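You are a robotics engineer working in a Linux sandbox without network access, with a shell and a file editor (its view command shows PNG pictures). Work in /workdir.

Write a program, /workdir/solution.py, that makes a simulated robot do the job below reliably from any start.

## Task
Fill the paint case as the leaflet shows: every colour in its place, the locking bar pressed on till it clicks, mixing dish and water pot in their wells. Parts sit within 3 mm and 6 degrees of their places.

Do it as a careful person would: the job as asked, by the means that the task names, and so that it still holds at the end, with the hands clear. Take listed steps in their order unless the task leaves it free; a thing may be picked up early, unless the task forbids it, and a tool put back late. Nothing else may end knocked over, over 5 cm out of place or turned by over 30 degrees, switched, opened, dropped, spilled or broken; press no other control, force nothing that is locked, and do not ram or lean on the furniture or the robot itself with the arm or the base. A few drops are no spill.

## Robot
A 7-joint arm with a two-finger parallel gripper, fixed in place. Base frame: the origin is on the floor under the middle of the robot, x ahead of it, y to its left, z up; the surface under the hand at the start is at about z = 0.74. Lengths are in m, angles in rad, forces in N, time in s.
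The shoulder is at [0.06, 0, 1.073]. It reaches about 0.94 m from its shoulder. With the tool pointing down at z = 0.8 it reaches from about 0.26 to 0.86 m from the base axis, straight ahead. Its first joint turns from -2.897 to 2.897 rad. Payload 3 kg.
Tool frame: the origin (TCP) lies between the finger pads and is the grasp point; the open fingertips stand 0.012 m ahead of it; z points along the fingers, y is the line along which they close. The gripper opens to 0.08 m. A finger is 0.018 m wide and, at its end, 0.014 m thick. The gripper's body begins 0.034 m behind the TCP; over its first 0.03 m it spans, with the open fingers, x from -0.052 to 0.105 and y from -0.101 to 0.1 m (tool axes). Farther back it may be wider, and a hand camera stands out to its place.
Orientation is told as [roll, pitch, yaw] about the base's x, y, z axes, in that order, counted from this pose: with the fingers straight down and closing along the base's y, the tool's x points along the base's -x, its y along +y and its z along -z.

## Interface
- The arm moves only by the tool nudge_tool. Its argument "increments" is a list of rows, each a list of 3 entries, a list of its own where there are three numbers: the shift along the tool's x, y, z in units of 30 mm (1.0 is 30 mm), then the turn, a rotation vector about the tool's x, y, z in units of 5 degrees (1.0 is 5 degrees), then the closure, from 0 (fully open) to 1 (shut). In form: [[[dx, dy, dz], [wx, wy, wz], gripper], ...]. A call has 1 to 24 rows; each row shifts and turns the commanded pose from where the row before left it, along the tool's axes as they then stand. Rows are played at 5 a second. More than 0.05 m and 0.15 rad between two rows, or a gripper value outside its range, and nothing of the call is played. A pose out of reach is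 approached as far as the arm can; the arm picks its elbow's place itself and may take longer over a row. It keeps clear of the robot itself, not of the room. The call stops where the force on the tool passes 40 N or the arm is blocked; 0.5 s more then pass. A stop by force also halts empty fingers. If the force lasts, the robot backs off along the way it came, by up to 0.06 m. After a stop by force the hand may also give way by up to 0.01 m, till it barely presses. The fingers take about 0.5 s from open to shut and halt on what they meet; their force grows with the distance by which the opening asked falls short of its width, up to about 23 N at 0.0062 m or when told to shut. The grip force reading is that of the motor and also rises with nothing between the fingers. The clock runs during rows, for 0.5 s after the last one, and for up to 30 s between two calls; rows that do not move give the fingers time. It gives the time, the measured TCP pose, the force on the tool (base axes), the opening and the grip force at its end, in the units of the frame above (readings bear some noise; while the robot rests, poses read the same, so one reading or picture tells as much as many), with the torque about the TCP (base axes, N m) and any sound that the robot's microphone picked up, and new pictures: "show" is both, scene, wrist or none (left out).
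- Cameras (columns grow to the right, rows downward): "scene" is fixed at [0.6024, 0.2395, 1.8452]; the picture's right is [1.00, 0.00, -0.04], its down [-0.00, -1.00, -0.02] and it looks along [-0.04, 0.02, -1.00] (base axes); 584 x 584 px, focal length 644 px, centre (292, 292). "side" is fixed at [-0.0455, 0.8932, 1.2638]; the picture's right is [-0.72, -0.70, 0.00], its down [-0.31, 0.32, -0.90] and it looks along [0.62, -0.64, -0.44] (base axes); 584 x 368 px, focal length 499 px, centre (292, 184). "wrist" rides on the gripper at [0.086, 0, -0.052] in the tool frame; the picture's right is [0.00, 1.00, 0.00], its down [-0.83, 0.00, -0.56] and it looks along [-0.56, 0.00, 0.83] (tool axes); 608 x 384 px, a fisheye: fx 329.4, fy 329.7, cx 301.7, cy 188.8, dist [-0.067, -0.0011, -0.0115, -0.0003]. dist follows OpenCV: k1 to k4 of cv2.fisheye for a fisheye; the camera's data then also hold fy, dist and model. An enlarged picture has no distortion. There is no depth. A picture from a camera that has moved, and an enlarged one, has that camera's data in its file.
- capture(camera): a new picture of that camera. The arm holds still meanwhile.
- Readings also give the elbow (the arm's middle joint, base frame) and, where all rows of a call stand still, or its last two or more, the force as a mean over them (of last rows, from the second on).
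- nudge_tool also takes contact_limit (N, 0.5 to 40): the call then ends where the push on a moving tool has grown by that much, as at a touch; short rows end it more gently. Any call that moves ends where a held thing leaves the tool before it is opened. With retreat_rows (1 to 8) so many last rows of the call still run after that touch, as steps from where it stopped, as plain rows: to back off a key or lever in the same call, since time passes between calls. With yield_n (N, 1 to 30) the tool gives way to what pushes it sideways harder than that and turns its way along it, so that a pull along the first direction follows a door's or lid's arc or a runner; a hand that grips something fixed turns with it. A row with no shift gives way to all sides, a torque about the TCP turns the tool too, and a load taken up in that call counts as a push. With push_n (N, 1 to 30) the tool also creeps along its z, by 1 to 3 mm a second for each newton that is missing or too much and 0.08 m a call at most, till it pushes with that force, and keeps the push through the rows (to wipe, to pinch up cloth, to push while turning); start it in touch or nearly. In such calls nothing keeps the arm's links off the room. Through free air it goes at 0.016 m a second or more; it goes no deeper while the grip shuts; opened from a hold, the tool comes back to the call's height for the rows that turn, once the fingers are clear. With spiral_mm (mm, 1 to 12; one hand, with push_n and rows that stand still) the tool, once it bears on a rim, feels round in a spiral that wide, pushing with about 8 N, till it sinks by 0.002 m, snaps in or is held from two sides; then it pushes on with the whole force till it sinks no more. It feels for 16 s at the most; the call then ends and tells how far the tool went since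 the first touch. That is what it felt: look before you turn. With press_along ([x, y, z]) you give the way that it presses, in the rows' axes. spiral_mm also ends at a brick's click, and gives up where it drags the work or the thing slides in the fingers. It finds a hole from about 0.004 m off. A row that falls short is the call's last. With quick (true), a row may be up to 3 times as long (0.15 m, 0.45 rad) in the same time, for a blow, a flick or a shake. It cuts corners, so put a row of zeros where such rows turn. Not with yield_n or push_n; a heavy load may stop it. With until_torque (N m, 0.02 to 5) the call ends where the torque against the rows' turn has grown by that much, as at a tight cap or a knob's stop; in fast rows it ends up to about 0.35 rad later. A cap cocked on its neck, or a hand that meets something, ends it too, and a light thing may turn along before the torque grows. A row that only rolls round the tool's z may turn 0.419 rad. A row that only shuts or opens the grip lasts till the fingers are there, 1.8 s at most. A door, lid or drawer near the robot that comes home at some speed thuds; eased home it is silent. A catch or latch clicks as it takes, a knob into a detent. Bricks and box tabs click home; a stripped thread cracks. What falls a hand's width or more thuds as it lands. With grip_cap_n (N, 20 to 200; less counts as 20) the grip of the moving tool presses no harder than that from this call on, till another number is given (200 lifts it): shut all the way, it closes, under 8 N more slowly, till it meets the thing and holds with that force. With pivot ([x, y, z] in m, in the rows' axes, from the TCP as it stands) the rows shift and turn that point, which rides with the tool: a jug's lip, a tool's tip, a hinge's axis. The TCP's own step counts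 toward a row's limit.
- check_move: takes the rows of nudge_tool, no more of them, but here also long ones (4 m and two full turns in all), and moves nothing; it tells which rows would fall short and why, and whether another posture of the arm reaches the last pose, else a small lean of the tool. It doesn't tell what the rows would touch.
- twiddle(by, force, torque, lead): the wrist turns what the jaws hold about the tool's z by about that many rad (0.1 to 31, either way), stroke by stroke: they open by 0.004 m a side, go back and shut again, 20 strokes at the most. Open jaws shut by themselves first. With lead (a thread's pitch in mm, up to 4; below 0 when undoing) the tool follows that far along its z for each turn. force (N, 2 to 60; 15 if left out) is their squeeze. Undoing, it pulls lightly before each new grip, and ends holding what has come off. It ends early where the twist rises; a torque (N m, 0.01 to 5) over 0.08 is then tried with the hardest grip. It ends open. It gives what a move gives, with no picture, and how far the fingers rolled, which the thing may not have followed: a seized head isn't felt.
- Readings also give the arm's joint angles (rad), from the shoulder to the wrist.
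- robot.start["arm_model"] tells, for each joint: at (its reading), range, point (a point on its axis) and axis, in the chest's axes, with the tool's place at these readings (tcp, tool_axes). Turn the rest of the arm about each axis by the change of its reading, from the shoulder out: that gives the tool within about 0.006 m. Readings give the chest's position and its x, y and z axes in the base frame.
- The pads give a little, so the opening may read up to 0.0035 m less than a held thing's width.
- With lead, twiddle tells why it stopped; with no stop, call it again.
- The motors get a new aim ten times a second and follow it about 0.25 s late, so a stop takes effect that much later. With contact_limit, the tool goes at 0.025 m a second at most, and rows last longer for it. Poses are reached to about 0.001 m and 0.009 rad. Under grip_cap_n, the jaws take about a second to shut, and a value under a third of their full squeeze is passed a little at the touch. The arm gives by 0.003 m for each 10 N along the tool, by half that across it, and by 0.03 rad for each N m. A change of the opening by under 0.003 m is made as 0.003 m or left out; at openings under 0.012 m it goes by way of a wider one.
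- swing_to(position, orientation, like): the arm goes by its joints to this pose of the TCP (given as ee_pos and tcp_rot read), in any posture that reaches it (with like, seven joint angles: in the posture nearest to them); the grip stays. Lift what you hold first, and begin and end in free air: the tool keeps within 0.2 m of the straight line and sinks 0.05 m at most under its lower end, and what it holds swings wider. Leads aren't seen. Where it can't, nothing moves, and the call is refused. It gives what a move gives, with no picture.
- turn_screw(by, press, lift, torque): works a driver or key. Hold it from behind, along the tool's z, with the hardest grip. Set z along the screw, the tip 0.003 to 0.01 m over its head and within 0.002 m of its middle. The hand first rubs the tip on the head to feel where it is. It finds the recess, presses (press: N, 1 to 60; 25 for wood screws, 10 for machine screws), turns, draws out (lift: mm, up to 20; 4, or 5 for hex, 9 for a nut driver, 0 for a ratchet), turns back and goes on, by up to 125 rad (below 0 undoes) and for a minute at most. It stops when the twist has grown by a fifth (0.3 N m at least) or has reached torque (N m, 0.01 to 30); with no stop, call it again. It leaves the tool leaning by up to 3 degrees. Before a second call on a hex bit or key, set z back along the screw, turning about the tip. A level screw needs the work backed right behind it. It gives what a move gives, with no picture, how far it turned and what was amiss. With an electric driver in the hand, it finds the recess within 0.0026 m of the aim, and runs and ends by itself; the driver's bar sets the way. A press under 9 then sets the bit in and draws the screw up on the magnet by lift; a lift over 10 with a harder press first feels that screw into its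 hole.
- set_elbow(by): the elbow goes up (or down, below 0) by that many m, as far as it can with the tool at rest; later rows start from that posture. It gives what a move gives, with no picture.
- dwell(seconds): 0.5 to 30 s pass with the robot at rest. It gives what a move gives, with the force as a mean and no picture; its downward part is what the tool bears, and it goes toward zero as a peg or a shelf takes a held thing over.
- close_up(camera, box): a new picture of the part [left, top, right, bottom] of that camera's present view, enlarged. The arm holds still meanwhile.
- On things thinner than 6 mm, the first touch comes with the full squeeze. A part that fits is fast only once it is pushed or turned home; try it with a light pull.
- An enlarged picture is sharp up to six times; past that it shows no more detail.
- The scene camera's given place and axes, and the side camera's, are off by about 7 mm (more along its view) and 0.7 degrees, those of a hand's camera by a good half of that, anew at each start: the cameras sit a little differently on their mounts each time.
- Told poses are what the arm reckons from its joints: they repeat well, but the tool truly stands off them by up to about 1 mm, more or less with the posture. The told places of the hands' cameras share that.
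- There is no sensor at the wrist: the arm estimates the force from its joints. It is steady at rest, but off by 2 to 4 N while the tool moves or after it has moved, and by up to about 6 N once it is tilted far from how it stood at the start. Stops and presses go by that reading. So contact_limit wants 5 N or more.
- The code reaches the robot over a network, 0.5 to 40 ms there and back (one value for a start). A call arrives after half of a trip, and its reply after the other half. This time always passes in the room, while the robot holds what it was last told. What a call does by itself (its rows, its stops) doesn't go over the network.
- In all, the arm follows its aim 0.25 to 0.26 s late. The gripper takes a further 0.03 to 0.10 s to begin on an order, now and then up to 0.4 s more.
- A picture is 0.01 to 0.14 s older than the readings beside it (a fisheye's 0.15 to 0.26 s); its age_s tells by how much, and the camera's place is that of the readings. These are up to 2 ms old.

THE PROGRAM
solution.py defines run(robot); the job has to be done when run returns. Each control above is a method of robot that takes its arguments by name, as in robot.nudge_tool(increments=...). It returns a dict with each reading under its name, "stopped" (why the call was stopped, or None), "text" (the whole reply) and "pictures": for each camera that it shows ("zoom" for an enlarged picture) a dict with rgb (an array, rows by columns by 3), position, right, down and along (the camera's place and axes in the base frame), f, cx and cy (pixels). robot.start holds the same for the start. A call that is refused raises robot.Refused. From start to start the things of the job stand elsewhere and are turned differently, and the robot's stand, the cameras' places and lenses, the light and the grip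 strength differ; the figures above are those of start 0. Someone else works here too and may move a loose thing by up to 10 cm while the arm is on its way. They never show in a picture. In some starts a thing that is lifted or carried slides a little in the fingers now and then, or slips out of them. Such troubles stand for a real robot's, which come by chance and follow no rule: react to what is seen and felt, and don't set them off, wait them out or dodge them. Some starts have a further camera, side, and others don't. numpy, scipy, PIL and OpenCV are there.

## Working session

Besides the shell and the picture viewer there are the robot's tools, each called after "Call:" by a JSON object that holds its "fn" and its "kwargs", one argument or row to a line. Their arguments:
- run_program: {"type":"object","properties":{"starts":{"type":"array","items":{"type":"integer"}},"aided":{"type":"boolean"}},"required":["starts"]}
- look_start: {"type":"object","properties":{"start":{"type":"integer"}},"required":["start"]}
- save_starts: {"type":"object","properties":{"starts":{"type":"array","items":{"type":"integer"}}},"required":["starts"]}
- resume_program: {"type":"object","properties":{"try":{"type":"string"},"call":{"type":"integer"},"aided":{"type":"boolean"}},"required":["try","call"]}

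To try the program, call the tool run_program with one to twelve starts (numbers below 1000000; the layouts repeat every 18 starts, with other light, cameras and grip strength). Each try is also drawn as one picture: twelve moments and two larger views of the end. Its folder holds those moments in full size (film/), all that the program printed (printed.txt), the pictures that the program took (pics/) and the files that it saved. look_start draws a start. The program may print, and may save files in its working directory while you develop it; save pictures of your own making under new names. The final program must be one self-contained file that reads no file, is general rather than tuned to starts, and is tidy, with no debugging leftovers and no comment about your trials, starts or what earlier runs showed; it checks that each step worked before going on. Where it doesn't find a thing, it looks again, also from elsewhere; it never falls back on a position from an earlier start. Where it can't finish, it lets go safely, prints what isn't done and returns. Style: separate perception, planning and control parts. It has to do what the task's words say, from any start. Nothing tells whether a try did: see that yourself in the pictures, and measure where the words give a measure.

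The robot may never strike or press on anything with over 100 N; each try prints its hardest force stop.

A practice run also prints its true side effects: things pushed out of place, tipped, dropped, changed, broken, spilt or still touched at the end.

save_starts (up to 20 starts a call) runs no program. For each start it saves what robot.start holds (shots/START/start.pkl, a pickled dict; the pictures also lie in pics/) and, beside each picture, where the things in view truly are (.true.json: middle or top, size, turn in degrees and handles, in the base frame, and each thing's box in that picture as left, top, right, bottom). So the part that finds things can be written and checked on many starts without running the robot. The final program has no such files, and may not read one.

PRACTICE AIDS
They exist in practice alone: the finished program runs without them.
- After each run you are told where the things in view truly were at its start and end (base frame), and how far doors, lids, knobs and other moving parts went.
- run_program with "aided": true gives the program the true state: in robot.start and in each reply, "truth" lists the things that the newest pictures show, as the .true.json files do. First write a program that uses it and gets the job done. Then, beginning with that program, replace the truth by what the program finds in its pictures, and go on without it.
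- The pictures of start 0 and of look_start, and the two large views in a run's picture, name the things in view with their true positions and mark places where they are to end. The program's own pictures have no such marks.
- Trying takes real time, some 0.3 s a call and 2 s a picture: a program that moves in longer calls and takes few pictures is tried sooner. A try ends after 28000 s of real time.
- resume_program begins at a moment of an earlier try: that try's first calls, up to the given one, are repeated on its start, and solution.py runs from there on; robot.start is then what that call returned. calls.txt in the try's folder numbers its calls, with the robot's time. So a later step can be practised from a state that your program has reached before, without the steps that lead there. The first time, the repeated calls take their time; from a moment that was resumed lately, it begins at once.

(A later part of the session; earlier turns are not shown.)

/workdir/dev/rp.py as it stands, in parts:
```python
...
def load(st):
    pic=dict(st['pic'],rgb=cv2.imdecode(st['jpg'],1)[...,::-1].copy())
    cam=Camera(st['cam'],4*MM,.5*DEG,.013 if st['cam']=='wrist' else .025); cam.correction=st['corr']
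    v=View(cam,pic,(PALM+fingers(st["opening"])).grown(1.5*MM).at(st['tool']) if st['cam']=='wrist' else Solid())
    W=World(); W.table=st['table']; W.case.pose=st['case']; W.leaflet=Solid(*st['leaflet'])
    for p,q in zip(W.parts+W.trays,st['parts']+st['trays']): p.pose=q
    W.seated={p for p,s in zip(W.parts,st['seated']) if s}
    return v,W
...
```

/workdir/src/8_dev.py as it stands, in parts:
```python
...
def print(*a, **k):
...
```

Call:
{"fn": "run_program", "kwargs": {
  "starts": [300,301,302,303,304,305]
}}

```text
start 300: the program ran to its end; ended at 739 s after 597 calls; force stops 0; side effects: none; picture: runs/045_start300/film.png
truly, at the start (base frame, m): paint case middle [0.53, 0.488, 0.755], turned -45.0 degrees; white paint pan middle [0.656, 0.371, 0.754], turned 56.0 degrees; yellow paint pan middle [0.297, 0.546, 0.754], turned -1.0 degrees; orange paint pan middle [0.673, 0.305, 0.754], turned 150.0 degrees; red paint pan middle [0.258, 0.626, 0.754], turned -46.0 degrees; pink paint pan middle [0.325, 0.663, 0.754], turned 101.0 degrees; purple paint pan middle [0.645, 0.175, 0.752], turned -44.0 degrees; blue paint pan middle [0.655, 0.246, 0.754], turned -90.0 degrees; teal paint pan middle [0.723, 0.2, 0.754], turned -147.0 degrees; green paint pan middle [0.414, 0.668, 0.754], turned -37.0 degrees; brown paint pan middle [0.735, 0.29, 0.754], turned -122.0 degrees; grey paint pan middle [0.357, 0.725, 0.754], turned -51.0 degrees; black paint pan middle [0.348, 0.61, 0.754], turned -126.0 degrees; mixing dish middle [0.781, 0.343, 0.754], turned -42.0 degrees; water pot middle [0.445, 0.742, 0.771], turned -45.0 degrees; locking bar middle [0.279, 0.753, 0.757], turned 45.0 degrees
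truly, at the end (base frame, m): paint case middle [0.53, 0.488, 0.755], turned -45.0 degrees; white paint pan middle [0.452, 0.551, 0.754], turned 135.0 degrees; yellow paint pan middle [0.48, 0.522, 0.754], turned -45.0 degrees; orange paint pan middle [0.509, 0.494, 0.754], turned 135.0 degrees; red paint pan middle [0.537, 0.466, 0.754], turned -46.0 degrees; pink paint pan middle [0.565, 0.437, 0.754], turned 135.0 degrees; purple paint pan middle [0.593, 0.409, 0.754], turned -45.0 degrees; blue paint pan middle [0.417, 0.515, 0.754], turned -45.0 degrees; teal paint pan middle [0.445, 0.487, 0.754], turned 135.0 degrees; green paint pan middle [0.473, 0.459, 0.754], turned -46.0 degrees; brown paint pan middle [0.502, 0.43, 0.754], turned -45.0 degrees; grey paint pan middle [0.53, 0.402, 0.754], turned -45.0 degrees; black paint pan middle [0.558, 0.374, 0.754], turned -45.0 degrees; mixing dish middle [0.535, 0.557, 0.754], turned -45.0 degrees; water pot middle [0.632, 0.462, 0.771], turned -45.0 degrees; locking bar middle [0.505, 0.462, 0.773], turned 135.0 degrees
white pan: seated
yellow pan: seated
orange pan: seated
red pan: seated
pink pan: seated
purple pan: set down on the table
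purple pan: seated
blue pan: seated
teal pan: seated
green pan: seated
brown pan: seated
grey pan: seated
black pan: seated
locking bar: seated
mixing dish: seated
water pot: seated
The case is filled and the bar has clicked.

start 301: the program ran to its end; ended at 689 s after 571 calls; force stops 0; side effects: none; picture: runs/045_start301/film.png
truly, at the start (base frame, m): paint case middle [0.62, 0.22, 0.755], turned -90.0 degrees; white paint pan middle [0.598, -0.064, 0.754], turned -169.0 degrees; yellow paint pan middle [0.542, 0.412, 0.754], turned 8.0 degrees; orange paint pan middle [0.544, -0.073, 0.754], turned -67.0 degrees; red paint pan middle [0.525, 0.51, 0.754], turned -91.0 degrees; pink paint pan middle [0.595, 0.51, 0.754], turned -96.0 degrees; purple paint pan middle [0.525, -0.13, 0.754], turned -96.0 degrees; blue paint pan middle [0.479, -0.011, 0.752], turned -82.0 degrees; teal paint pan middle [0.577, -0.141, 0.754], turned 99.0 degrees; green paint pan middle [0.665, 0.43, 0.754], turned -82.0 degrees; brown paint pan middle [0.553, 0.001, 0.754], turned 86.0 degrees; grey paint pan middle [0.665, 0.51, 0.754], turned -96.0 degrees; black paint pan middle [0.488, 0.462, 0.754], turned -1.0 degrees; mixing dish middle [0.695, -0.06, 0.754], turned -87.0 degrees; water pot middle [0.74, 0.46, 0.771], turned -90.0 degrees; locking bar middle [0.63, 0.585, 0.757], turned 0.0 degrees
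truly, at the end (base frame, m): paint case middle [0.619, 0.219, 0.755], turned -90.0 degrees; white paint pan middle [0.607, 0.319, 0.754], turned -90.0 degrees; yellow paint pan middle [0.608, 0.278, 0.754], turned 90.0 degrees; orange paint pan middle [0.608, 0.238, 0.754], turned -89.0 degrees; red paint pan middle [0.608, 0.199, 0.754], turned -89.0 degrees; pink paint pan middle [0.608, 0.159, 0.754], turned -89.0 degrees; purple paint pan middle [0.608, 0.119, 0.754], turned -90.0 degrees; blue paint pan middle [0.558, 0.318, 0.754], turned -90.0 degrees; teal paint pan middle [0.557, 0.278, 0.754], turned 90.0 degrees; green paint pan middle [0.558, 0.238, 0.754], turned -89.0 degrees; brown paint pan middle [0.558, 0.198, 0.754], turned 91.0 degrees; grey paint pan middle [0.558, 0.158, 0.754], turned -90.0 degrees; black paint pan middle [0.558, 0.118, 0.754], turned -90.0 degrees; mixing dish middle [0.671, 0.264, 0.754], turned -90.0 degrees; water pot middle [0.673, 0.128, 0.771], turned -89.0 degrees; locking bar middle [0.583, 0.219, 0.773], turned -90.0 degrees
white pan: seated
yellow pan: seated
orange pan: seated
red pan: it is not where it was
red pan: seated
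pink pan: seated
purple pan: seated
blue pan: set down on the table
blue pan: seated
teal pan: seated
green pan: seated
brown pan: seated
grey pan: seated
black pan: seated
locking bar: seated
mixing dish: seated
water pot: seated
The case is filled and the bar has clicked.

start 302: the program ran to its end; ended at 723 s after 617 calls; force stops 0; side effects: none; picture: runs/045_start302/film.png
truly, at the start (base frame, m): paint case middle [0.663, 0.124, 0.755], turned -88.0 degrees; white paint pan middle [0.642, -0.091, 0.754], turned -92.0 degrees; yellow paint pan middle [0.529, 0.402, 0.753], turned -101.0 degrees; orange paint pan middle [0.536, -0.144, 0.754], turned -18.0 degrees; red paint pan middle [0.572, 0.328, 0.754], turned -156.0 degrees; pink paint pan middle [0.64, 0.447, 0.754], turned -171.0 degrees; purple paint pan middle [0.57, -0.23, 0.754], turned -96.0 degrees; blue paint pan middle [0.572, -0.09, 0.754], turned -98.0 degrees; teal paint pan middle [0.679, -0.234, 0.754], turned -114.0 degrees; green paint pan middle [0.714, 0.336, 0.754], turned -83.0 degrees; brown paint pan middle [0.63, -0.158, 0.754], turned 143.0 degrees; grey paint pan middle [0.596, 0.4, 0.754], turned 2.0 degrees; black paint pan middle [0.653, 0.316, 0.754], turned 46.0 degrees; mixing dish middle [0.741, -0.162, 0.754], turned -88.0 degrees; water pot middle [0.672, 0.393, 0.771], turned 92.0 degrees; locking bar middle [0.679, 0.491, 0.757], turned 0.0 degrees
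truly, at the end (base frame, m): paint case middle [0.663, 0.124, 0.755], turned -88.0 degrees; white paint pan middle [0.648, 0.224, 0.754], turned -88.0 degrees; yellow paint pan middle [0.649, 0.184, 0.754], turned -88.0 degrees; orange paint pan middle [0.651, 0.143, 0.754], turned -88.0 degrees; red paint pan middle [0.652, 0.103, 0.754], turned -87.0 degrees; pink paint pan middle [0.654, 0.063, 0.754], turned -88.0 degrees; purple paint pan middle [0.655, 0.023, 0.754], turned -87.0 degrees; blue paint pan middle [0.598, 0.221, 0.754], turned -88.0 degrees; teal paint pan middle [0.6, 0.182, 0.754], turned -87.0 degrees; green paint pan middle [0.601, 0.141, 0.754], turned -88.0 degrees; brown paint pan middle [0.602, 0.102, 0.754], turned 92.0 degrees; grey paint pan middle [0.605, 0.062, 0.754], turned -88.0 degrees; black paint pan middle [0.605, 0.022, 0.754], turned 92.0 degrees; mixing dish middle [0.714, 0.171, 0.754], turned -88.0 degrees; water pot middle [0.719, 0.037, 0.771], turned 89.0 degrees; locking bar middle [0.627, 0.123, 0.773], turned -88.0 degrees
white pan: seated
yellow pan: set down on the table
yellow pan: seated
orange pan: the arm did not arrive (stopped in row 16: the held thing left the tool; the commanded pose is now the measured one)
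orange pan: seated
red pan: seated
pink pan: set down on the table
pink pan: seated
purple pan: seated
blue pan: seated
teal pan: seated
green pan: seated
brown pan: seated
grey pan: seated
black pan: seated
locking bar: seated
mixing dish: seated
water pot: seated
The case is filled and the bar has clicked.

start 303: the program ran to its end; ended at 795 s after 645 calls; force stops 0; side effects: none; picture: runs/045_start303/film.png
truly, at the start (base frame, m): paint case middle [0.647, 0.113, 0.755], turned -90.0 degrees; white paint pan middle [0.597, -0.089, 0.754], turned -91.0 degrees; yellow paint pan middle [0.569, 0.287, 0.754], turned 0.0 degrees; orange paint pan middle [0.685, -0.242, 0.754], turned -107.0 degrees; red paint pan middle [0.617, 0.43, 0.754], turned 143.0 degrees; pink paint pan middle [0.563, 0.35, 0.754], turned -166.0 degrees; purple paint pan middle [0.576, -0.221, 0.754], turned 140.0 degrees; blue paint pan middle [0.536, -0.107, 0.754], turned -100.0 degrees; teal paint pan middle [0.642, -0.189, 0.754], turned -85.0 degrees; green paint pan middle [0.641, 0.351, 0.754], turned -180.0 degrees; brown paint pan middle [0.601, -0.281, 0.753], turned -73.0 degrees; grey paint pan middle [0.715, 0.41, 0.754], turned -96.0 degrees; black paint pan middle [0.529, 0.407, 0.752], turned 98.0 degrees; mixing dish middle [0.745, -0.16, 0.754], turned -87.0 degrees; water pot middle [0.79, 0.36, 0.771], turned -90.0 degrees; locking bar middle [0.68, 0.485, 0.757], turned 0.0 degrees
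truly, at the end (base frame, m): paint case middle [0.641, 0.113, 0.755], turned -92.0 degrees; white paint pan middle [0.633, 0.214, 0.754], turned 88.0 degrees; yellow paint pan middle [0.632, 0.173, 0.754], turned 88.0 degrees; orange paint pan middle [0.631, 0.133, 0.754], turned -92.0 degrees; red paint pan middle [0.63, 0.094, 0.754], turned 88.0 degrees; pink paint pan middle [0.628, 0.054, 0.754], turned -91.0 degrees; purple paint pan middle [0.627, 0.013, 0.754], turned 88.0 degrees; blue paint pan middle [0.582, 0.214, 0.754], turned -91.0 degrees; teal paint pan middle [0.582, 0.175, 0.754], turned -91.0 degrees; green paint pan middle [0.581, 0.134, 0.754], turned -92.0 degrees; brown paint pan middle [0.579, 0.094, 0.754], turned -92.0 degrees; grey paint pan middle [0.578, 0.055, 0.754], turned -91.0 degrees; black paint pan middle [0.577, 0.014, 0.754], turned 88.0 degrees; mixing dish middle [0.695, 0.157, 0.754], turned -92.0 degrees; water pot middle [0.692, 0.021, 0.771], turned -87.0 degrees; locking bar middle [0.605, 0.114, 0.773], turned 88.0 degrees
white pan: it is not where it was
white pan: seated
yellow pan: seated
orange pan: seated
red pan: seated
pink pan: seated
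purple pan: seated
blue pan: seated
teal pan: seated
green pan: seated
brown pan: set down on the table
brown pan: seated
grey pan: seated
black pan: the arm did not arrive (stopped in row 6: the held thing left the tool; the commanded pose is now the measured one)
black pan: set down on the table
black pan: seated
locking bar: it is not in the fingers
locking bar: seated
mixing dish: seated
water pot: seated
The case is filled and the bar has clicked.

start 304: the program ran to its end; ended at 632 s after 537 calls; force stops 0; side effects: none; picture: runs/045_start304/film.png
truly, at the start (base frame, m): paint case middle [0.62, 0.17, 0.755], turned -90.0 degrees; white paint pan middle [0.602, -0.025, 0.754], turned 160.0 degrees; yellow paint pan middle [0.508, 0.373, 0.754], turned -56.0 degrees; orange paint pan middle [0.498, -0.131, 0.754], turned 61.0 degrees; red paint pan middle [0.501, 0.434, 0.754], turned -113.0 degrees; pink paint pan middle [0.57, 0.438, 0.754], turned 127.0 degrees; purple paint pan middle [0.532, -0.202, 0.754], turned 40.0 degrees; blue paint pan middle [0.512, -0.037, 0.754], turned 26.0 degrees; teal paint pan middle [0.586, -0.164, 0.754], turned 3.0 degrees; green paint pan middle [0.665, 0.38, 0.754], turned -82.0 degrees; brown paint pan middle [0.576, -0.104, 0.754], turned 168.0 degrees; grey paint pan middle [0.665, 0.46, 0.754], turned -96.0 degrees; black paint pan middle [0.595, 0.38, 0.754], turned -88.0 degrees; mixing dish middle [0.688, -0.12, 0.754], turned -86.0 degrees; water pot middle [0.74, 0.41, 0.771], turned -90.0 degrees; locking bar middle [0.63, 0.535, 0.757], turned 0.0 degrees
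truly, at the end (base frame, m): paint case middle [0.62, 0.168, 0.755], turned -90.0 degrees; white paint pan middle [0.609, 0.269, 0.754], turned -90.0 degrees; yellow paint pan middle [0.609, 0.228, 0.754], turned -90.0 degrees; orange paint pan middle [0.608, 0.188, 0.754], turned 89.0 degrees; red paint pan middle [0.609, 0.148, 0.754], turned -91.0 degrees; pink paint pan middle [0.608, 0.108, 0.754], turned 90.0 degrees; purple paint pan middle [0.608, 0.068, 0.754], turned 90.0 degrees; blue paint pan middle [0.559, 0.268, 0.754], turned 90.0 degrees; teal paint pan middle [0.559, 0.228, 0.754], turned 90.0 degrees; green paint pan middle [0.558, 0.188, 0.754], turned -90.0 degrees; brown paint pan middle [0.559, 0.149, 0.754], turned 90.0 degrees; grey paint pan middle [0.558, 0.109, 0.754], turned -90.0 degrees; black paint pan middle [0.558, 0.068, 0.754], turned -90.0 degrees; mixing dish middle [0.672, 0.213, 0.754], turned -90.0 degrees; water pot middle [0.671, 0.077, 0.771], turned -88.0 degrees; locking bar middle [0.584, 0.168, 0.773], turned 90.0 degrees
white pan: it is not where it was
white pan: seated
yellow pan: seated
orange pan: seated
red pan: seated
pink pan: seated
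purple pan: seated
blue pan: seated
teal pan: seated
green pan: seated
brown pan: seated
grey pan: seated
black pan: seated
locking bar: seated
mixing dish: seated
water pot: seated
The case is filled and the bar has clicked.

start 305: the program ran to its end; ended at 639 s after 542 calls; force stops 0; side effects: none; picture: runs/045_start305/film.png
truly, at the start (base frame, m): paint case middle [0.657, 0.124, 0.755], turned -93.0 degrees; white paint pan middle [0.645, -0.056, 0.754], turned -25.0 degrees; yellow paint pan middle [0.573, 0.333, 0.754], turned -92.0 degrees; orange paint pan middle [0.575, -0.16, 0.754], turned -99.0 degrees; red paint pan middle [0.595, 0.431, 0.754], turned -10.0 degrees; pink paint pan middle [0.641, 0.414, 0.754], turned -95.0 degrees; purple paint pan middle [0.575, -0.23, 0.754], turned -96.0 degrees; blue paint pan middle [0.677, -0.236, 0.754], turned -158.0 degrees; teal paint pan middle [0.639, -0.18, 0.754], turned -5.0 degrees; green paint pan middle [0.713, 0.335, 0.754], turned -82.0 degrees; brown paint pan middle [0.622, -0.122, 0.754], turned -113.0 degrees; grey paint pan middle [0.711, 0.415, 0.754], turned -95.0 degrees; black paint pan middle [0.643, 0.334, 0.754], turned -87.0 degrees; mixing dish middle [0.745, -0.16, 0.754], turned -87.0 degrees; water pot middle [0.787, 0.366, 0.771], turned -89.0 degrees; locking bar middle [0.675, 0.489, 0.757], turned 1.0 degrees
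truly, at the end (base frame, m): paint case middle [0.657, 0.124, 0.755], turned -93.0 degrees; white paint pan middle [0.651, 0.224, 0.754], turned 87.0 degrees; yellow paint pan middle [0.649, 0.184, 0.754], turned -93.0 degrees; orange paint pan middle [0.647, 0.144, 0.754], turned -93.0 degrees; red paint pan middle [0.645, 0.105, 0.754], turned -93.0 degrees; pink paint pan middle [0.643, 0.064, 0.754], turned -93.0 degrees; purple paint pan middle [0.641, 0.024, 0.754], turned -93.0 degrees; blue paint pan middle [0.601, 0.226, 0.754], turned -93.0 degrees; teal paint pan middle [0.599, 0.186, 0.754], turned 87.0 degrees; green paint pan middle [0.597, 0.146, 0.754], turned -93.0 degrees; brown paint pan middle [0.595, 0.106, 0.754], turned -93.0 degrees; grey paint pan middle [0.593, 0.066, 0.754], turned -93.0 degrees; black paint pan middle [0.592, 0.026, 0.754], turned -93.0 degrees; mixing dish middle [0.712, 0.166, 0.754], turned -93.0 degrees; water pot middle [0.706, 0.03, 0.771], turned -93.0 degrees; locking bar middle [0.621, 0.125, 0.773], turned 87.0 degrees
white pan: the arm did not arrive (stopped in row 17: the held thing left the tool; the commanded pose is now the measured one)
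white pan: seated
yellow pan: seated
orange pan: seated
red pan: seated
pink pan: seated
purple pan: seated
blue pan: seated
teal pan: seated
green pan: seated
brown pan: seated
grey pan: seated
black pan: seated
locking bar: seated
mixing dish: seated
water pot: seated
The case is filled and the bar has clicked.
```

```bash
cd /workdir && md5sum solution.py dev/final_045.py && wc -l solution.py && ls runs | tail -12 && cat dev/meas.py
```

```text
6dc399754051f9c2ae3b25eeeeef0644  solution.py
6dc399754051f9c2ae3b25eeeeef0644  dev/final_045.py
1952 solution.py
039_start220
040_start223
041_start229
042_start229
043_start223
044_start203
045_start300
045_start301
045_start302
045_start303
045_start304
045_start305
import numpy as np,sys
# per line: start, then case x y yaw, then 15 x (x y z yaw) in the order of the reply
seats=[(u,v) for v in(-11,-61) for u in range(-100,101,40)]+[(-45,53),(90,53),(0,-36)]
zs=[.754]*13+[.771,.773]
for line in sys.stdin:
    a=np.array(line.split(),float); s,(cx,cy,cyaw),p=int(a[0]),a[1:4],a[4:].reshape(15,4)
    # the case's turn is told in whole degrees, so refine it from the row of pans
    best=None
    for d in np.linspace(-.5,.5,11):
        t=np.radians(cyaw+d); R=np.array([[np.cos(t),-np.sin(t)],[np.sin(t),np.cos(t)]])
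        e=np.linalg.norm((p[:,:2]-[cx,cy])@R*1e3-seats,axis=1)
        if d==0 or abs(d)<1e-9: raw=e.max()
    ang=np.abs((p[:,3]-cyaw+90)%180-90); ang[13]=0
    print(s,'worst %.1f mm'%raw,'dz %.0f mm'%(np.abs(p[:,2]-zs).max()*1e3),'turn %d deg'%ang.max())
```

Call:
{"fn": "run_program", "kwargs": {
  "starts": [306,307,308,309,310,311]
}}

```text
start 306: the program ran to its end; ended at 721 s after 593 calls; force stops 0; side effects: none; picture: runs/046_start306/film.png
truly, at the start (base frame, m): paint case middle [0.62, 0.27, 0.755], turned -90.0 degrees; white paint pan middle [0.622, 0.067, 0.754], turned -164.0 degrees; yellow paint pan middle [0.482, 0.539, 0.753], turned 12.0 degrees; orange paint pan middle [0.505, -0.026, 0.754], turned 146.0 degrees; red paint pan middle [0.564, 0.531, 0.754], turned -137.0 degrees; pink paint pan middle [0.571, 0.585, 0.754], turned 161.0 degrees; purple paint pan middle [0.525, -0.08, 0.754], turned -96.0 degrees; blue paint pan middle [0.535, 0.075, 0.754], turned 27.0 degrees; teal paint pan middle [0.615, -0.11, 0.754], turned -100.0 degrees; green paint pan middle [0.665, 0.48, 0.754], turned -82.0 degrees; brown paint pan middle [0.57, -0.028, 0.754], turned 152.0 degrees; grey paint pan middle [0.64, 0.559, 0.754], turned -93.0 degrees; black paint pan middle [0.577, 0.476, 0.754], turned 13.0 degrees; mixing dish middle [0.695, -0.01, 0.754], turned -87.0 degrees; water pot middle [0.74, 0.51, 0.771], turned -90.0 degrees; locking bar middle [0.63, 0.635, 0.757], turned 0.0 degrees
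truly, at the end (base frame, m): paint case middle [0.62, 0.27, 0.755], turned -90.0 degrees; white paint pan middle [0.609, 0.37, 0.754], turned -90.0 degrees; yellow paint pan middle [0.608, 0.33, 0.754], turned 90.0 degrees; orange paint pan middle [0.608, 0.29, 0.754], turned -90.0 degrees; red paint pan middle [0.609, 0.25, 0.754], turned -90.0 degrees; pink paint pan middle [0.609, 0.21, 0.754], turned -90.0 degrees; purple paint pan middle [0.608, 0.17, 0.754], turned -90.0 degrees; blue paint pan middle [0.559, 0.37, 0.754], turned 90.0 degrees; teal paint pan middle [0.559, 0.33, 0.754], turned -90.0 degrees; green paint pan middle [0.559, 0.29, 0.754], turned -90.0 degrees; brown paint pan middle [0.559, 0.25, 0.754], turned -90.0 degrees; grey paint pan middle [0.559, 0.21, 0.754], turned -90.0 degrees; black paint pan middle [0.559, 0.17, 0.754], turned 91.0 degrees; mixing dish middle [0.673, 0.315, 0.754], turned -90.0 degrees; water pot middle [0.673, 0.18, 0.771], turned -96.0 degrees; locking bar middle [0.584, 0.27, 0.773], turned -90.0 degrees
white pan: seated
yellow pan: set down on the table
yellow pan: seated
orange pan: seated
red pan: seated
pink pan: seated
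purple pan: seated
blue pan: seated
teal pan: seated
green pan: seated
brown pan: seated
grey pan: seated
black pan: seated
locking bar: set down on the table
locking bar: seated
mixing dish: seated
water pot: seated
The case is filled and the bar has clicked.

start 307: the program ran to its end; ended at 721 s after 587 calls; force stops 0; side effects: none; picture: runs/046_start307/film.png
truly, at the start (base frame, m): paint case middle [0.72, 0.12, 0.755], turned -90.0 degrees; white paint pan middle [0.735, -0.057, 0.754], turned 146.0 degrees; yellow paint pan middle [0.583, 0.328, 0.754], turned -104.0 degrees; orange paint pan middle [0.581, -0.072, 0.753], turned 99.0 degrees; red paint pan middle [0.643, 0.444, 0.754], turned -176.0 degrees; pink paint pan middle [0.655, 0.396, 0.754], turned 58.0 degrees; purple paint pan middle [0.638, -0.215, 0.754], turned 178.0 degrees; blue paint pan middle [0.643, -0.075, 0.754], turned 57.0 degrees; teal paint pan middle [0.679, -0.269, 0.754], turned -127.0 degrees; green paint pan middle [0.761, 0.337, 0.754], turned -82.0 degrees; brown paint pan middle [0.687, -0.139, 0.754], turned 152.0 degrees; grey paint pan middle [0.76, 0.417, 0.754], turned -95.0 degrees; black paint pan middle [0.659, 0.321, 0.754], turned -31.0 degrees; mixing dish middle [0.795, -0.16, 0.754], turned -87.0 degrees; water pot middle [0.836, 0.368, 0.771], turned -89.0 degrees; locking bar middle [0.724, 0.492, 0.757], turned 1.0 degrees
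truly, at the end (base frame, m): paint case middle [0.719, 0.12, 0.755], turned -90.0 degrees; white paint pan middle [0.709, 0.22, 0.754], turned -90.0 degrees; yellow paint pan middle [0.709, 0.18, 0.754], turned -90.0 degrees; orange paint pan middle [0.708, 0.14, 0.754], turned 90.0 degrees; red paint pan middle [0.709, 0.1, 0.754], turned -90.0 degrees; pink paint pan middle [0.708, 0.06, 0.754], turned 90.0 degrees; purple paint pan middle [0.708, 0.02, 0.754], turned 90.0 degrees; blue paint pan middle [0.658, 0.22, 0.754], turned 90.0 degrees; teal paint pan middle [0.658, 0.18, 0.754], turned -89.0 degrees; green paint pan middle [0.658, 0.14, 0.754], turned -90.0 degrees; brown paint pan middle [0.658, 0.1, 0.754], turned 90.0 degrees; grey paint pan middle [0.658, 0.06, 0.754], turned -89.0 degrees; black paint pan middle [0.659, 0.02, 0.754], turned -90.0 degrees; mixing dish middle [0.772, 0.165, 0.754], turned -90.0 degrees; water pot middle [0.773, 0.031, 0.771], turned -98.0 degrees; locking bar middle [0.683, 0.12, 0.773], turned -90.0 degrees
white pan: seated
yellow pan: seated
orange pan: set down on the table
orange pan: seated
red pan: set down on the table
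red pan: seated
pink pan: seated
purple pan: seated
blue pan: seated
teal pan: seated
green pan: seated
brown pan: seated
grey pan: seated
black pan: seated
locking bar: seated
mixing dish: seated
water pot: seated
The case is filled and the bar has clicked.

start 308: the program ran to its end; ended at 649 s after 549 calls; force stops 0; side effects: none; picture: runs/046_start308/film.png
truly, at the start (base frame, m): paint case middle [0.663, 0.163, 0.755], turned -92.0 degrees; white paint pan middle [0.607, -0.032, 0.754], turned 126.0 degrees; yellow paint pan middle [0.539, 0.347, 0.754], turned -80.0 degrees; orange paint pan middle [0.562, -0.133, 0.754], turned 4.0 degrees; red paint pan middle [0.536, 0.45, 0.754], turned 119.0 degrees; pink paint pan middle [0.662, 0.438, 0.754], turned 84.0 degrees; purple paint pan middle [0.527, -0.084, 0.752], turned -43.0 degrees; blue paint pan middle [0.543, -0.031, 0.754], turned -174.0 degrees; teal paint pan middle [0.585, -0.211, 0.754], turned 113.0 degrees; green paint pan middle [0.715, 0.38, 0.754], turned -82.0 degrees; brown paint pan middle [0.626, -0.087, 0.754], turned 55.0 degrees; grey paint pan middle [0.715, 0.46, 0.754], turned -96.0 degrees; black paint pan middle [0.616, 0.367, 0.754], turned -120.0 degrees; mixing dish middle [0.745, -0.11, 0.754], turned -87.0 degrees; water pot middle [0.79, 0.41, 0.771], turned -90.0 degrees; locking bar middle [0.68, 0.535, 0.757], turned 0.0 degrees
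truly, at the end (base frame, m): paint case middle [0.663, 0.163, 0.755], turned -92.0 degrees; white paint pan middle [0.655, 0.264, 0.754], turned -92.0 degrees; yellow paint pan middle [0.654, 0.223, 0.754], turned -92.0 degrees; orange paint pan middle [0.653, 0.183, 0.754], turned 88.0 degrees; red paint pan middle [0.651, 0.144, 0.754], turned 88.0 degrees; pink paint pan middle [0.65, 0.103, 0.754], turned 88.0 degrees; purple paint pan middle [0.648, 0.064, 0.754], turned -91.0 degrees; blue paint pan middle [0.604, 0.265, 0.754], turned -92.0 degrees; teal paint pan middle [0.603, 0.225, 0.754], turned 88.0 degrees; green paint pan middle [0.602, 0.185, 0.754], turned -92.0 degrees; brown paint pan middle [0.601, 0.145, 0.754], turned 89.0 degrees; grey paint pan middle [0.6, 0.105, 0.754], turned -91.0 degrees; black paint pan middle [0.598, 0.065, 0.754], turned -92.0 degrees; mixing dish middle [0.717, 0.207, 0.754], turned -92.0 degrees; water pot middle [0.713, 0.071, 0.771], turned -93.0 degrees; locking bar middle [0.627, 0.164, 0.773], turned -92.0 degrees
white pan: seated
yellow pan: seated
orange pan: seated
red pan: seated
pink pan: seated
purple pan: seated
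blue pan: the arm did not arrive (stopped in row 3: the held thing left the tool; the commanded pose is now the measured one)
blue pan: seated
teal pan: seated
green pan: seated
brown pan: seated
grey pan: seated
black pan: seated
locking bar: seated
mixing dish: seated
water pot: seated
The case is filled and the bar has clicked.

start 309: the program ran to its end; ended at 781 s after 638 calls; force stops 0; side effects: none; picture: runs/046_start309/film.png
truly, at the start (base frame, m): paint case middle [0.703, 0.119, 0.755], turned -90.0 degrees; white paint pan middle [0.718, -0.075, 0.754], turned 126.0 degrees; yellow paint pan middle [0.65, 0.412, 0.754], turned 79.0 degrees; orange paint pan middle [0.622, -0.177, 0.754], turned -119.0 degrees; red paint pan middle [0.58, 0.397, 0.753], turned 154.0 degrees; pink paint pan middle [0.645, 0.358, 0.754], turned -31.0 degrees; purple paint pan middle [0.681, -0.203, 0.754], turned 41.0 degrees; blue paint pan middle [0.578, -0.097, 0.752], turned -24.0 degrees; teal paint pan middle [0.738, -0.167, 0.754], turned 84.0 degrees; green paint pan middle [0.765, 0.33, 0.754], turned -82.0 degrees; brown paint pan middle [0.689, -0.143, 0.754], turned 62.0 degrees; grey paint pan middle [0.765, 0.41, 0.754], turned -96.0 degrees; black paint pan middle [0.655, 0.294, 0.754], turned 34.0 degrees; mixing dish middle [0.795, -0.16, 0.754], turned -87.0 degrees; water pot middle [0.84, 0.36, 0.771], turned -90.0 degrees; locking bar middle [0.73, 0.485, 0.757], turned 0.0 degrees
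truly, at the end (base frame, m): paint case middle [0.702, 0.118, 0.755], turned -90.0 degrees; white paint pan middle [0.69, 0.217, 0.754], turned -90.0 degrees; yellow paint pan middle [0.69, 0.177, 0.754], turned 90.0 degrees; orange paint pan middle [0.691, 0.137, 0.754], turned -90.0 degrees; red paint pan middle [0.691, 0.098, 0.754], turned 90.0 degrees; pink paint pan middle [0.691, 0.058, 0.754], turned -90.0 degrees; purple paint pan middle [0.691, 0.018, 0.754], turned 90.0 degrees; blue paint pan middle [0.64, 0.217, 0.754], turned 90.0 degrees; teal paint pan middle [0.64, 0.178, 0.754], turned 90.0 degrees; green paint pan middle [0.641, 0.138, 0.754], turned -90.0 degrees; brown paint pan middle [0.641, 0.098, 0.754], turned 90.0 degrees; grey paint pan middle [0.641, 0.058, 0.754], turned -88.0 degrees; black paint pan middle [0.641, 0.017, 0.754], turned 91.0 degrees; mixing dish middle [0.755, 0.162, 0.754], turned -90.0 degrees; water pot middle [0.756, 0.028, 0.771], turned -89.0 degrees; locking bar middle [0.666, 0.118, 0.773], turned -90.0 degrees
white pan: the arm did not arrive (stopped in row 5: the held thing left the tool; the commanded pose is now the measured one)
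white pan: seated
yellow pan: seated
orange pan: seated
red pan: set down on the table
red pan: seated
pink pan: seated
purple pan: seated
blue pan: set down on the table
blue pan: seated
teal pan: set down on the table
teal pan: seated
green pan: seated
brown pan: seated
grey pan: seated
black pan: it is not in the fingers
black pan: seated
locking bar: seated
mixing dish: seated
water pot: seated
The case is filled and the bar has clicked.

start 310: the program ran to its end; ended at 675 s after 565 calls; force stops 0; side effects: none; picture: runs/046_start310/film.png
truly, at the start (base frame, m): paint case middle [0.67, 0.17, 0.755], turned -90.0 degrees; white paint pan middle [0.624, -0.005, 0.754], turned -164.0 degrees; yellow paint pan middle [0.542, 0.386, 0.754], turned 32.0 degrees; orange paint pan middle [0.575, -0.11, 0.754], turned -99.0 degrees; red paint pan middle [0.589, 0.452, 0.754], turned 74.0 degrees; pink paint pan middle [0.639, 0.432, 0.754], turned -82.0 degrees; purple paint pan middle [0.575, -0.18, 0.754], turned -96.0 degrees; blue paint pan middle [0.575, -0.04, 0.754], turned -98.0 degrees; teal paint pan middle [0.671, -0.229, 0.753], turned 10.0 degrees; green paint pan middle [0.715, 0.38, 0.754], turned -82.0 degrees; brown paint pan middle [0.645, -0.11, 0.754], turned -92.0 degrees; grey paint pan middle [0.687, 0.45, 0.754], turned -78.0 degrees; black paint pan middle [0.647, 0.362, 0.754], turned 30.0 degrees; mixing dish middle [0.745, -0.11, 0.754], turned -87.0 degrees; water pot middle [0.79, 0.41, 0.771], turned -90.0 degrees; locking bar middle [0.68, 0.535, 0.757], turned 0.0 degrees
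truly, at the end (base frame, m): paint case middle [0.67, 0.17, 0.755], turned -90.0 degrees; white paint pan middle [0.659, 0.27, 0.754], turned -90.0 degrees; yellow paint pan middle [0.659, 0.23, 0.754], turned 90.0 degrees; orange paint pan middle [0.659, 0.19, 0.754], turned -90.0 degrees; red paint pan middle [0.659, 0.149, 0.754], turned 90.0 degrees; pink paint pan middle [0.659, 0.109, 0.754], turned -90.0 degrees; purple paint pan middle [0.659, 0.069, 0.754], turned -90.0 degrees; blue paint pan middle [0.609, 0.269, 0.754], turned -90.0 degrees; teal paint pan middle [0.609, 0.229, 0.754], turned 90.0 degrees; green paint pan middle [0.609, 0.189, 0.754], turned -90.0 degrees; brown paint pan middle [0.609, 0.149, 0.754], turned -90.0 degrees; grey paint pan middle [0.609, 0.11, 0.754], turned -90.0 degrees; black paint pan middle [0.609, 0.07, 0.754], turned 90.0 degrees; mixing dish middle [0.723, 0.215, 0.754], turned -90.0 degrees; water pot middle [0.724, 0.079, 0.771], turned -98.0 degrees; locking bar middle [0.634, 0.17, 0.773], turned -90.0 degrees
white pan: seated
yellow pan: seated
orange pan: seated
red pan: seated
pink pan: seated
purple pan: seated
blue pan: seated
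teal pan: set down on the table
teal pan: seated
green pan: seated
brown pan: seated
grey pan: seated
black pan: seated
locking bar: seated
mixing dish: seated
water pot: seated
The case is filled and the bar has clicked.

start 311: the program ran to its end; ended at 935 s after 687 calls; force stops 0; side effects: none; picture: runs/046_start311/film.png
truly, at the start (base frame, m): paint case middle [0.522, 0.478, 0.755], turned -48.0 degrees; white paint pan middle [0.614, 0.301, 0.754], turned 49.0 degrees; yellow paint pan middle [0.31, 0.595, 0.754], turned 11.0 degrees; orange paint pan middle [0.615, 0.207, 0.753], turned 33.0 degrees; red paint pan middle [0.25, 0.611, 0.754], turned -60.0 degrees; pink paint pan middle [0.308, 0.675, 0.754], turned -51.0 degrees; purple paint pan middle [0.772, 0.276, 0.754], turned 137.0 degrees; blue paint pan middle [0.578, 0.255, 0.754], turned 38.0 degrees; teal paint pan middle [0.68, 0.231, 0.754], turned -85.0 degrees; green paint pan middle [0.414, 0.668, 0.754], turned -37.0 degrees; brown paint pan middle [0.786, 0.198, 0.754], turned -138.0 degrees; grey paint pan middle [0.378, 0.624, 0.754], turned -172.0 degrees; black paint pan middle [0.297, 0.532, 0.754], turned -123.0 degrees; mixing dish middle [0.781, 0.343, 0.754], turned -42.0 degrees; water pot middle [0.445, 0.742, 0.771], turned -45.0 degrees; locking bar middle [0.279, 0.753, 0.757], turned 45.0 degrees
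truly, at the end (base frame, m): paint case middle [0.553, 0.525, 0.755], turned -57.0 degrees; white paint pan middle [0.489, 0.602, 0.754], turned 123.0 degrees; yellow paint pan middle [0.511, 0.57, 0.754], turned -57.0 degrees; orange paint pan middle [0.533, 0.536, 0.754], turned -57.0 degrees; red paint pan middle [0.555, 0.502, 0.754], turned -57.0 degrees; pink paint pan middle [0.577, 0.469, 0.754], turned -57.0 degrees; purple paint pan middle [0.598, 0.435, 0.754], turned 123.0 degrees; blue paint pan middle [0.448, 0.575, 0.754], turned 123.0 degrees; teal paint pan middle [0.47, 0.542, 0.754], turned -57.0 degrees; green paint pan middle [0.491, 0.509, 0.754], turned -57.0 degrees; brown paint pan middle [0.513, 0.474, 0.754], turned -57.0 degrees; grey paint pan middle [0.535, 0.442, 0.754], turned 123.0 degrees; black paint pan middle [0.557, 0.408, 0.754], turned -57.0 degrees; mixing dish middle [0.572, 0.592, 0.754], turned 123.0 degrees; water pot middle [0.647, 0.479, 0.771], turned -44.0 degrees; locking bar middle [0.523, 0.505, 0.773], turned 123.0 degrees
white pan: the views of the case do not agree
white pan: seated
yellow pan: seated
orange pan: set down on the table
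orange pan: seated
red pan: seated
pink pan: seated
purple pan: set down on the table
purple pan: seated
blue pan: the arm did not arrive (stopped in row 15: the held thing left the tool; the commanded pose is now the measured one)
blue pan: seated
teal pan: seated
green pan: seated
brown pan: seated
grey pan: seated
black pan: seated
locking bar: seated
mixing dish: set down on the table
mixing dish: seated
water pot: seated
The case is filled and the bar has clicked.
```

```bash
cd /workdir && ls runs/046_start311 runs/045_start300 && cat runs/046_start311/printed.txt | head -30 && head -50 runs/046_start311/calls.txt | cut -c1-170; ls runs/046_start311/pics | head -40; cat dev/rows.py
```

```text
runs/045_start300:
calls.txt
film
film.png
pics
printed.txt
solution.py

runs/046_start311:
calls.txt
film
film.png
pics
printed.txt
solution.py
white pan: the views of the case do not agree
white pan: seated
yellow pan: seated
orange pan: set down on the table
orange pan: seated
red pan: seated
pink pan: seated
purple pan: set down on the table
purple pan: seated
blue pan: the arm did not arrive (stopped in row 15: the held thing left the tool; the commanded pose is now the measured one)
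blue pan: seated
teal pan: seated
green pan: seated
brown pan: seated
grey pan: seated
black pan: seated
locking bar: seated
mixing dish: set down on the table
mixing dish: seated
water pot: seated
The case is filled and the bar has clicked.
1 5.0 s nudge_tool
2 6.4 s set_elbow
3 6.4 s close_up
4 8.4 s close_up
5 13.8 s nudge_tool
6 14.6 s set_elbow
7 14.6 s close_up
8 21.5 s nudge_tool
9 21.5 s close_up
10 30.3 s nudge_tool
11 31.2 s nudge_tool
12 32.4 s set_elbow
13 32.4 s close_up
14 39.5 s nudge_tool
15 40.3 s set_elbow
16 40.3 s close_up
17 49.2 s nudge_tool
18 49.9 s nudge_tool
19 49.9 s close_up
20 55.2 s nudge_tool
21 57.9 s nudge_tool
22 57.9 s close_up
23 60.0 s close_up
24 63.0 s nudge_tool
25 63.0 s close_up
26 69.9 s nudge_tool
27 69.9 s close_up
28 78.8 s nudge_tool
29 79.7 s nudge_tool
30 80.7 s set_elbow
31 80.7 s close_up
32 87.8 s nudge_tool
33 87.8 s close_up
34 96.6 s nudge_tool
35 97.3 s nudge_tool
36 97.3 s close_up
37 106.0 s nudge_tool
38 107.0 s nudge_tool
39 108.2 s set_elbow
40 108.2 s close_up
41 108.4 s close_up
42 108.5 s close_up
43 108.5 s close_up
44 125.5 s nudge_tool
45 129.8 s nudge_tool
46 129.8 s close_up
47 131.4 s nudge_tool
48 131.4 s close_up
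49 132.8 s nudge_tool
50 133.7 s nudge_tool
000_scene.json
000_scene.png
000_side.json
000_side.png
000_wrist.json
000_wrist.png
004_zoom.json
004_zoom.png
005_zoom.json
005_zoom.png
009_zoom.json
009_zoom.png
012_zoom.json
012_zoom.png
017_zoom.json
017_zoom.png
021_zoom.json
021_zoom.png
025_zoom.json
025_zoom.png
029_zoom.json
029_zoom.png
030_zoom.json
030_zoom.png
033_zoom.json
033_zoom.png
036_zoom.json
036_zoom.png
041_zoom.json
041_zoom.png
044_zoom.json
044_zoom.png
048_zoom.json
048_zoom.png
053_zoom.json
053_zoom.png
054_zoom.json
054_zoom.png
055_zoom.json
055_zoom.png
"""python dev/rows.py RUN... : last scene close-up of each run, enlarged"""
import sys,glob,json,cv2,numpy as np
ims=[]
for run in sys.argv[1:]:
    fs=sorted(glob.glob(f'/workdir/runs/{run}/pics/*_zoom.png'),key=lambda f:int(f.split('/')[-1].split('_')[0]))
    im=cv2.resize(cv2.imread(fs[-2]),(480,480),interpolation=cv2.INTER_AREA); cv2.putText(im,run,(5,20),0,0.6,(0,0,255),2); ims.append(im)
ims+=[ims[0]*0]*(-len(ims)%4)
cv2.imwrite('/workdir/v/b.png',np.vstack([np.hstack(ims[i:i+4]) for i in range(0,len(ims),4)]))
```

```bash
cd /workdir && python3 dev/meas.py <<'E'
306 0.62 0.27 -90 0.609 0.37 0.754 -90 0.608 0.33 0.754 90 0.608 0.29 0.754 -90 0.609 0.25 0.754 -90 0.609 0.21 0.754 -90 0.608 0.17 0.754 -90 0.559 0.37 0.754 90 0.559 0.33 0.754 -90 0.559 0.29 0.754 -90 0.559 0.25 0.754 -90 0.559 0.21 0.754 -90 0.559 0.17 0.754 91 0.673 0.315 0.754 -90 0.673 0.18 0.771 -96 0.584 0.27 0.773 -90
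307 0.719 0.12 -90 0.709 0.22 0.754 -90 0.709 0.18 0.754 -90 0.708 0.14 0.754 90 0.709 0.1 0.754 -90 0.708 0.06 0.754 90 0.708 0.02 0.754 90 0.658 0.22 0.754 90 0.658 0.18 0.754 -89 0.658 0.14 0.754 -90 0.658 0.1 0.754 90 0.658 0.06 0.754 -89 0.659 0.02 0.754 -90 0.772 0.165 0.754 -90 0.773 0.031 0.771 -98 0.683 0.12 0.773 -90
308 0.663 0.163 -92 0.655 0.264 0.754 -92 0.654 0.223 0.754 -92 0.653 0.183 0.754 88 0.651 0.144 0.754 88 0.65 0.103 0.754 88 0.648 0.064 0.754 -91 0.604 0.265 0.754 -92 0.603 0.225 0.754 88 0.602 0.185 0.754 -92 0.601 0.145 0.754 89 0.6 0.105 0.754 -91 0.598 0.065 0.754 -92 0.717 0.207 0.754 -92 0.713 0.071 0.771 -93 0.627 0.164 0.773 -92
309 0.702 0.118 -90 0.69 0.217 0.754 -90 0.69 0.177 0.754 90 0.691 0.137 0.754 -90 0.691 0.098 0.754 90 0.691 0.058 0.754 -90 0.691 0.018 0.754 90 0.64 0.217 0.754 90 0.64 0.178 0.754 90 0.641 0.138 0.754 -90 0.641 0.098 0.754 90 0.641 0.058 0.754 -88 0.641 0.017 0.754 91 0.755 0.162 0.754 -90 0.756 0.028 0.771 -89 0.666 0.118 0.773 -90
310 0.67 0.17 -90 0.659 0.27 0.754 -90 0.659 0.23 0.754 90 0.659 0.19 0.754 -90 0.659 0.149 0.754 90 0.659 0.109 0.754 -90 0.659 0.069 0.754 -90 0.609 0.269 0.754 -90 0.609 0.229 0.754 90 0.609 0.189 0.754 -90 0.609 0.149 0.754 -90 0.609 0.11 0.754 -90 0.609 0.07 0.754 90 0.723 0.215 0.754 -90 0.724 0.079 0.771 -98 0.634 0.17 0.773 -90
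311 0.553 0.525 -57 0.489 0.602 0.754 123 0.511 0.57 0.754 -57 0.533 0.536 0.754 -57 0.555 0.502 0.754 -57 0.577 0.469 0.754 -57 0.598 0.435 0.754 123 0.448 0.575 0.754 123 0.47 0.542 0.754 -57 0.491 0.509 0.754 -57 0.513 0.474 0.754 -57 0.535 0.442 0.754 123 0.557 0.408 0.754 -57 0.572 0.592 0.754 123 0.647 0.479 0.771 -44 0.523 0.505 0.773 123
E
```

```text
306 worst 1.0 mm dz 0 mm turn 1 deg
307 worst 1.4 mm dz 0 mm turn 1 deg
308 worst 1.5 mm dz 0 mm turn 1 deg
309 worst 1.4 mm dz 0 mm turn 2 deg
310 worst 1.4 mm dz 0 mm turn 0 deg
311 worst 1.0 mm dz 0 mm turn 0 deg
```

View /workdir/runs/046_start311/film.png

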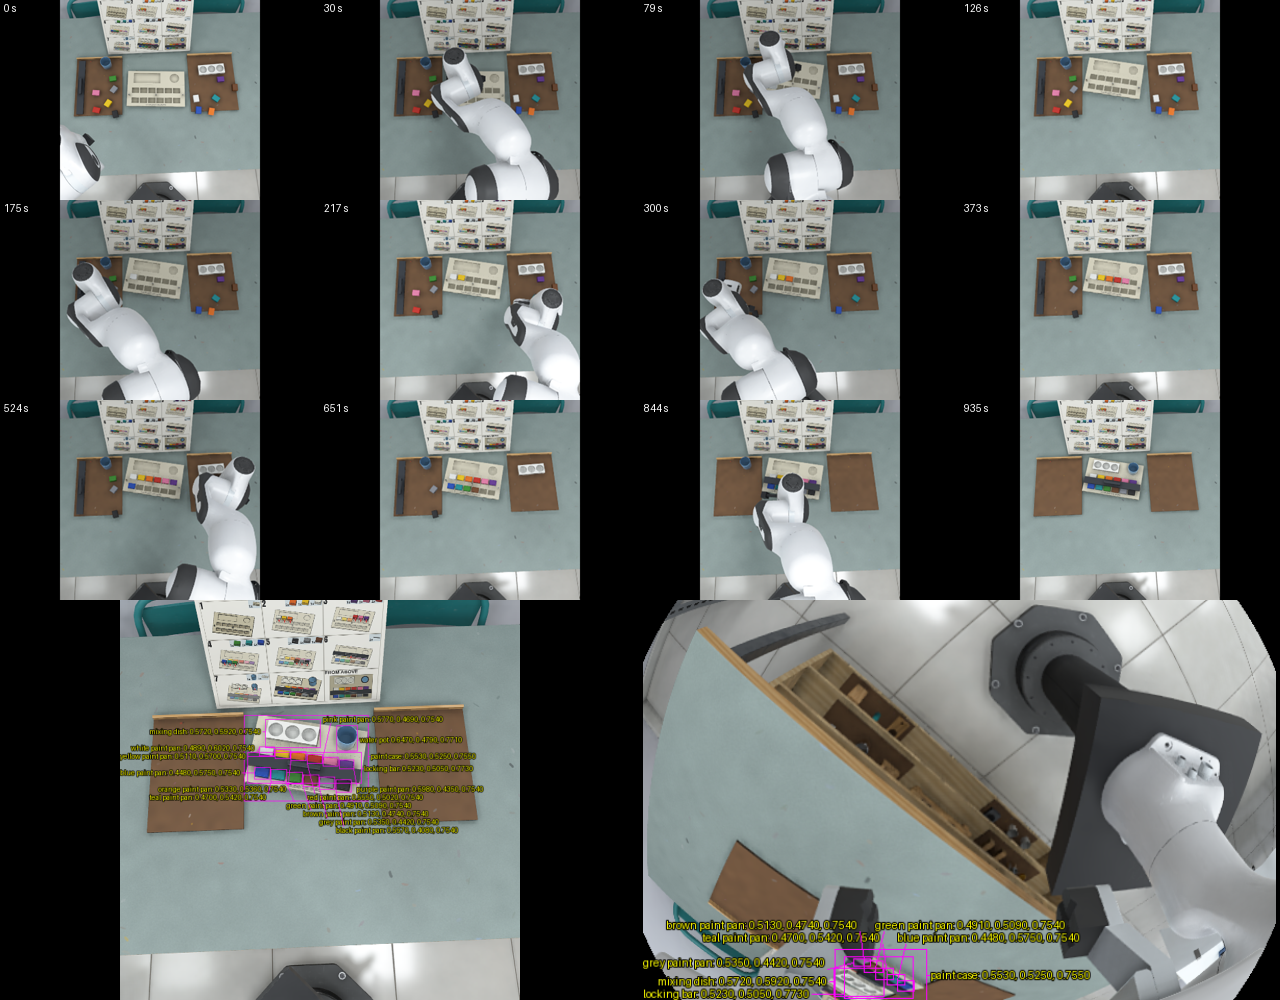

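```bash
cd /workdir && python3 - <<'E'
import json,glob,cv2,numpy as np
ims=[]
for f in sorted(glob.glob('runs/046_start311/pics/*_zoom.json'))[:14]:
    j=json.load(open(f)); print(f[-13:],np.round(j['position'],3))
    im=cv2.imread(f.replace('.json','.png')); im=cv2.resize(im,(320,240),interpolation=cv2.INTER_AREA); cv2.putText(im,f[-13:-10],(5,20),0,0.6,(0,0,255),2); ims.append(im)
ims+=[ims[0]*0]*(-len(ims)%4)
cv2.imwrite('v/a.png',np.vstack([np.hstack(ims[i:i+4]) for i in range(0,len(ims),4)]))
E
python3 dev/rows.py 045_start300 045_start301 045_start302 045_start303 045_start304 045_start305 046_start306 046_start307 046_start308 046_start309 046_start310 046_start311
```

```text
004_zoom.json [0.273 0.228 1.818]
005_zoom.json [0.273 0.228 1.818]
009_zoom.json [0.453 0.422 0.966]
012_zoom.json [0.489 0.495 0.904]
017_zoom.json [0.524 0.455 0.905]
021_zoom.json [0.526 0.476 0.957]
025_zoom.json [0.433 0.407 0.919]
029_zoom.json [0.273 0.228 1.818]
030_zoom.json [0.273 0.228 1.818]
033_zoom.json [0.475 0.479 0.966]
036_zoom.json [0.523 0.545 0.905]
041_zoom.json [0.552 0.501 0.905]
044_zoom.json [0.557 0.522 0.956]
048_zoom.json [0.456 0.467 0.918]
```

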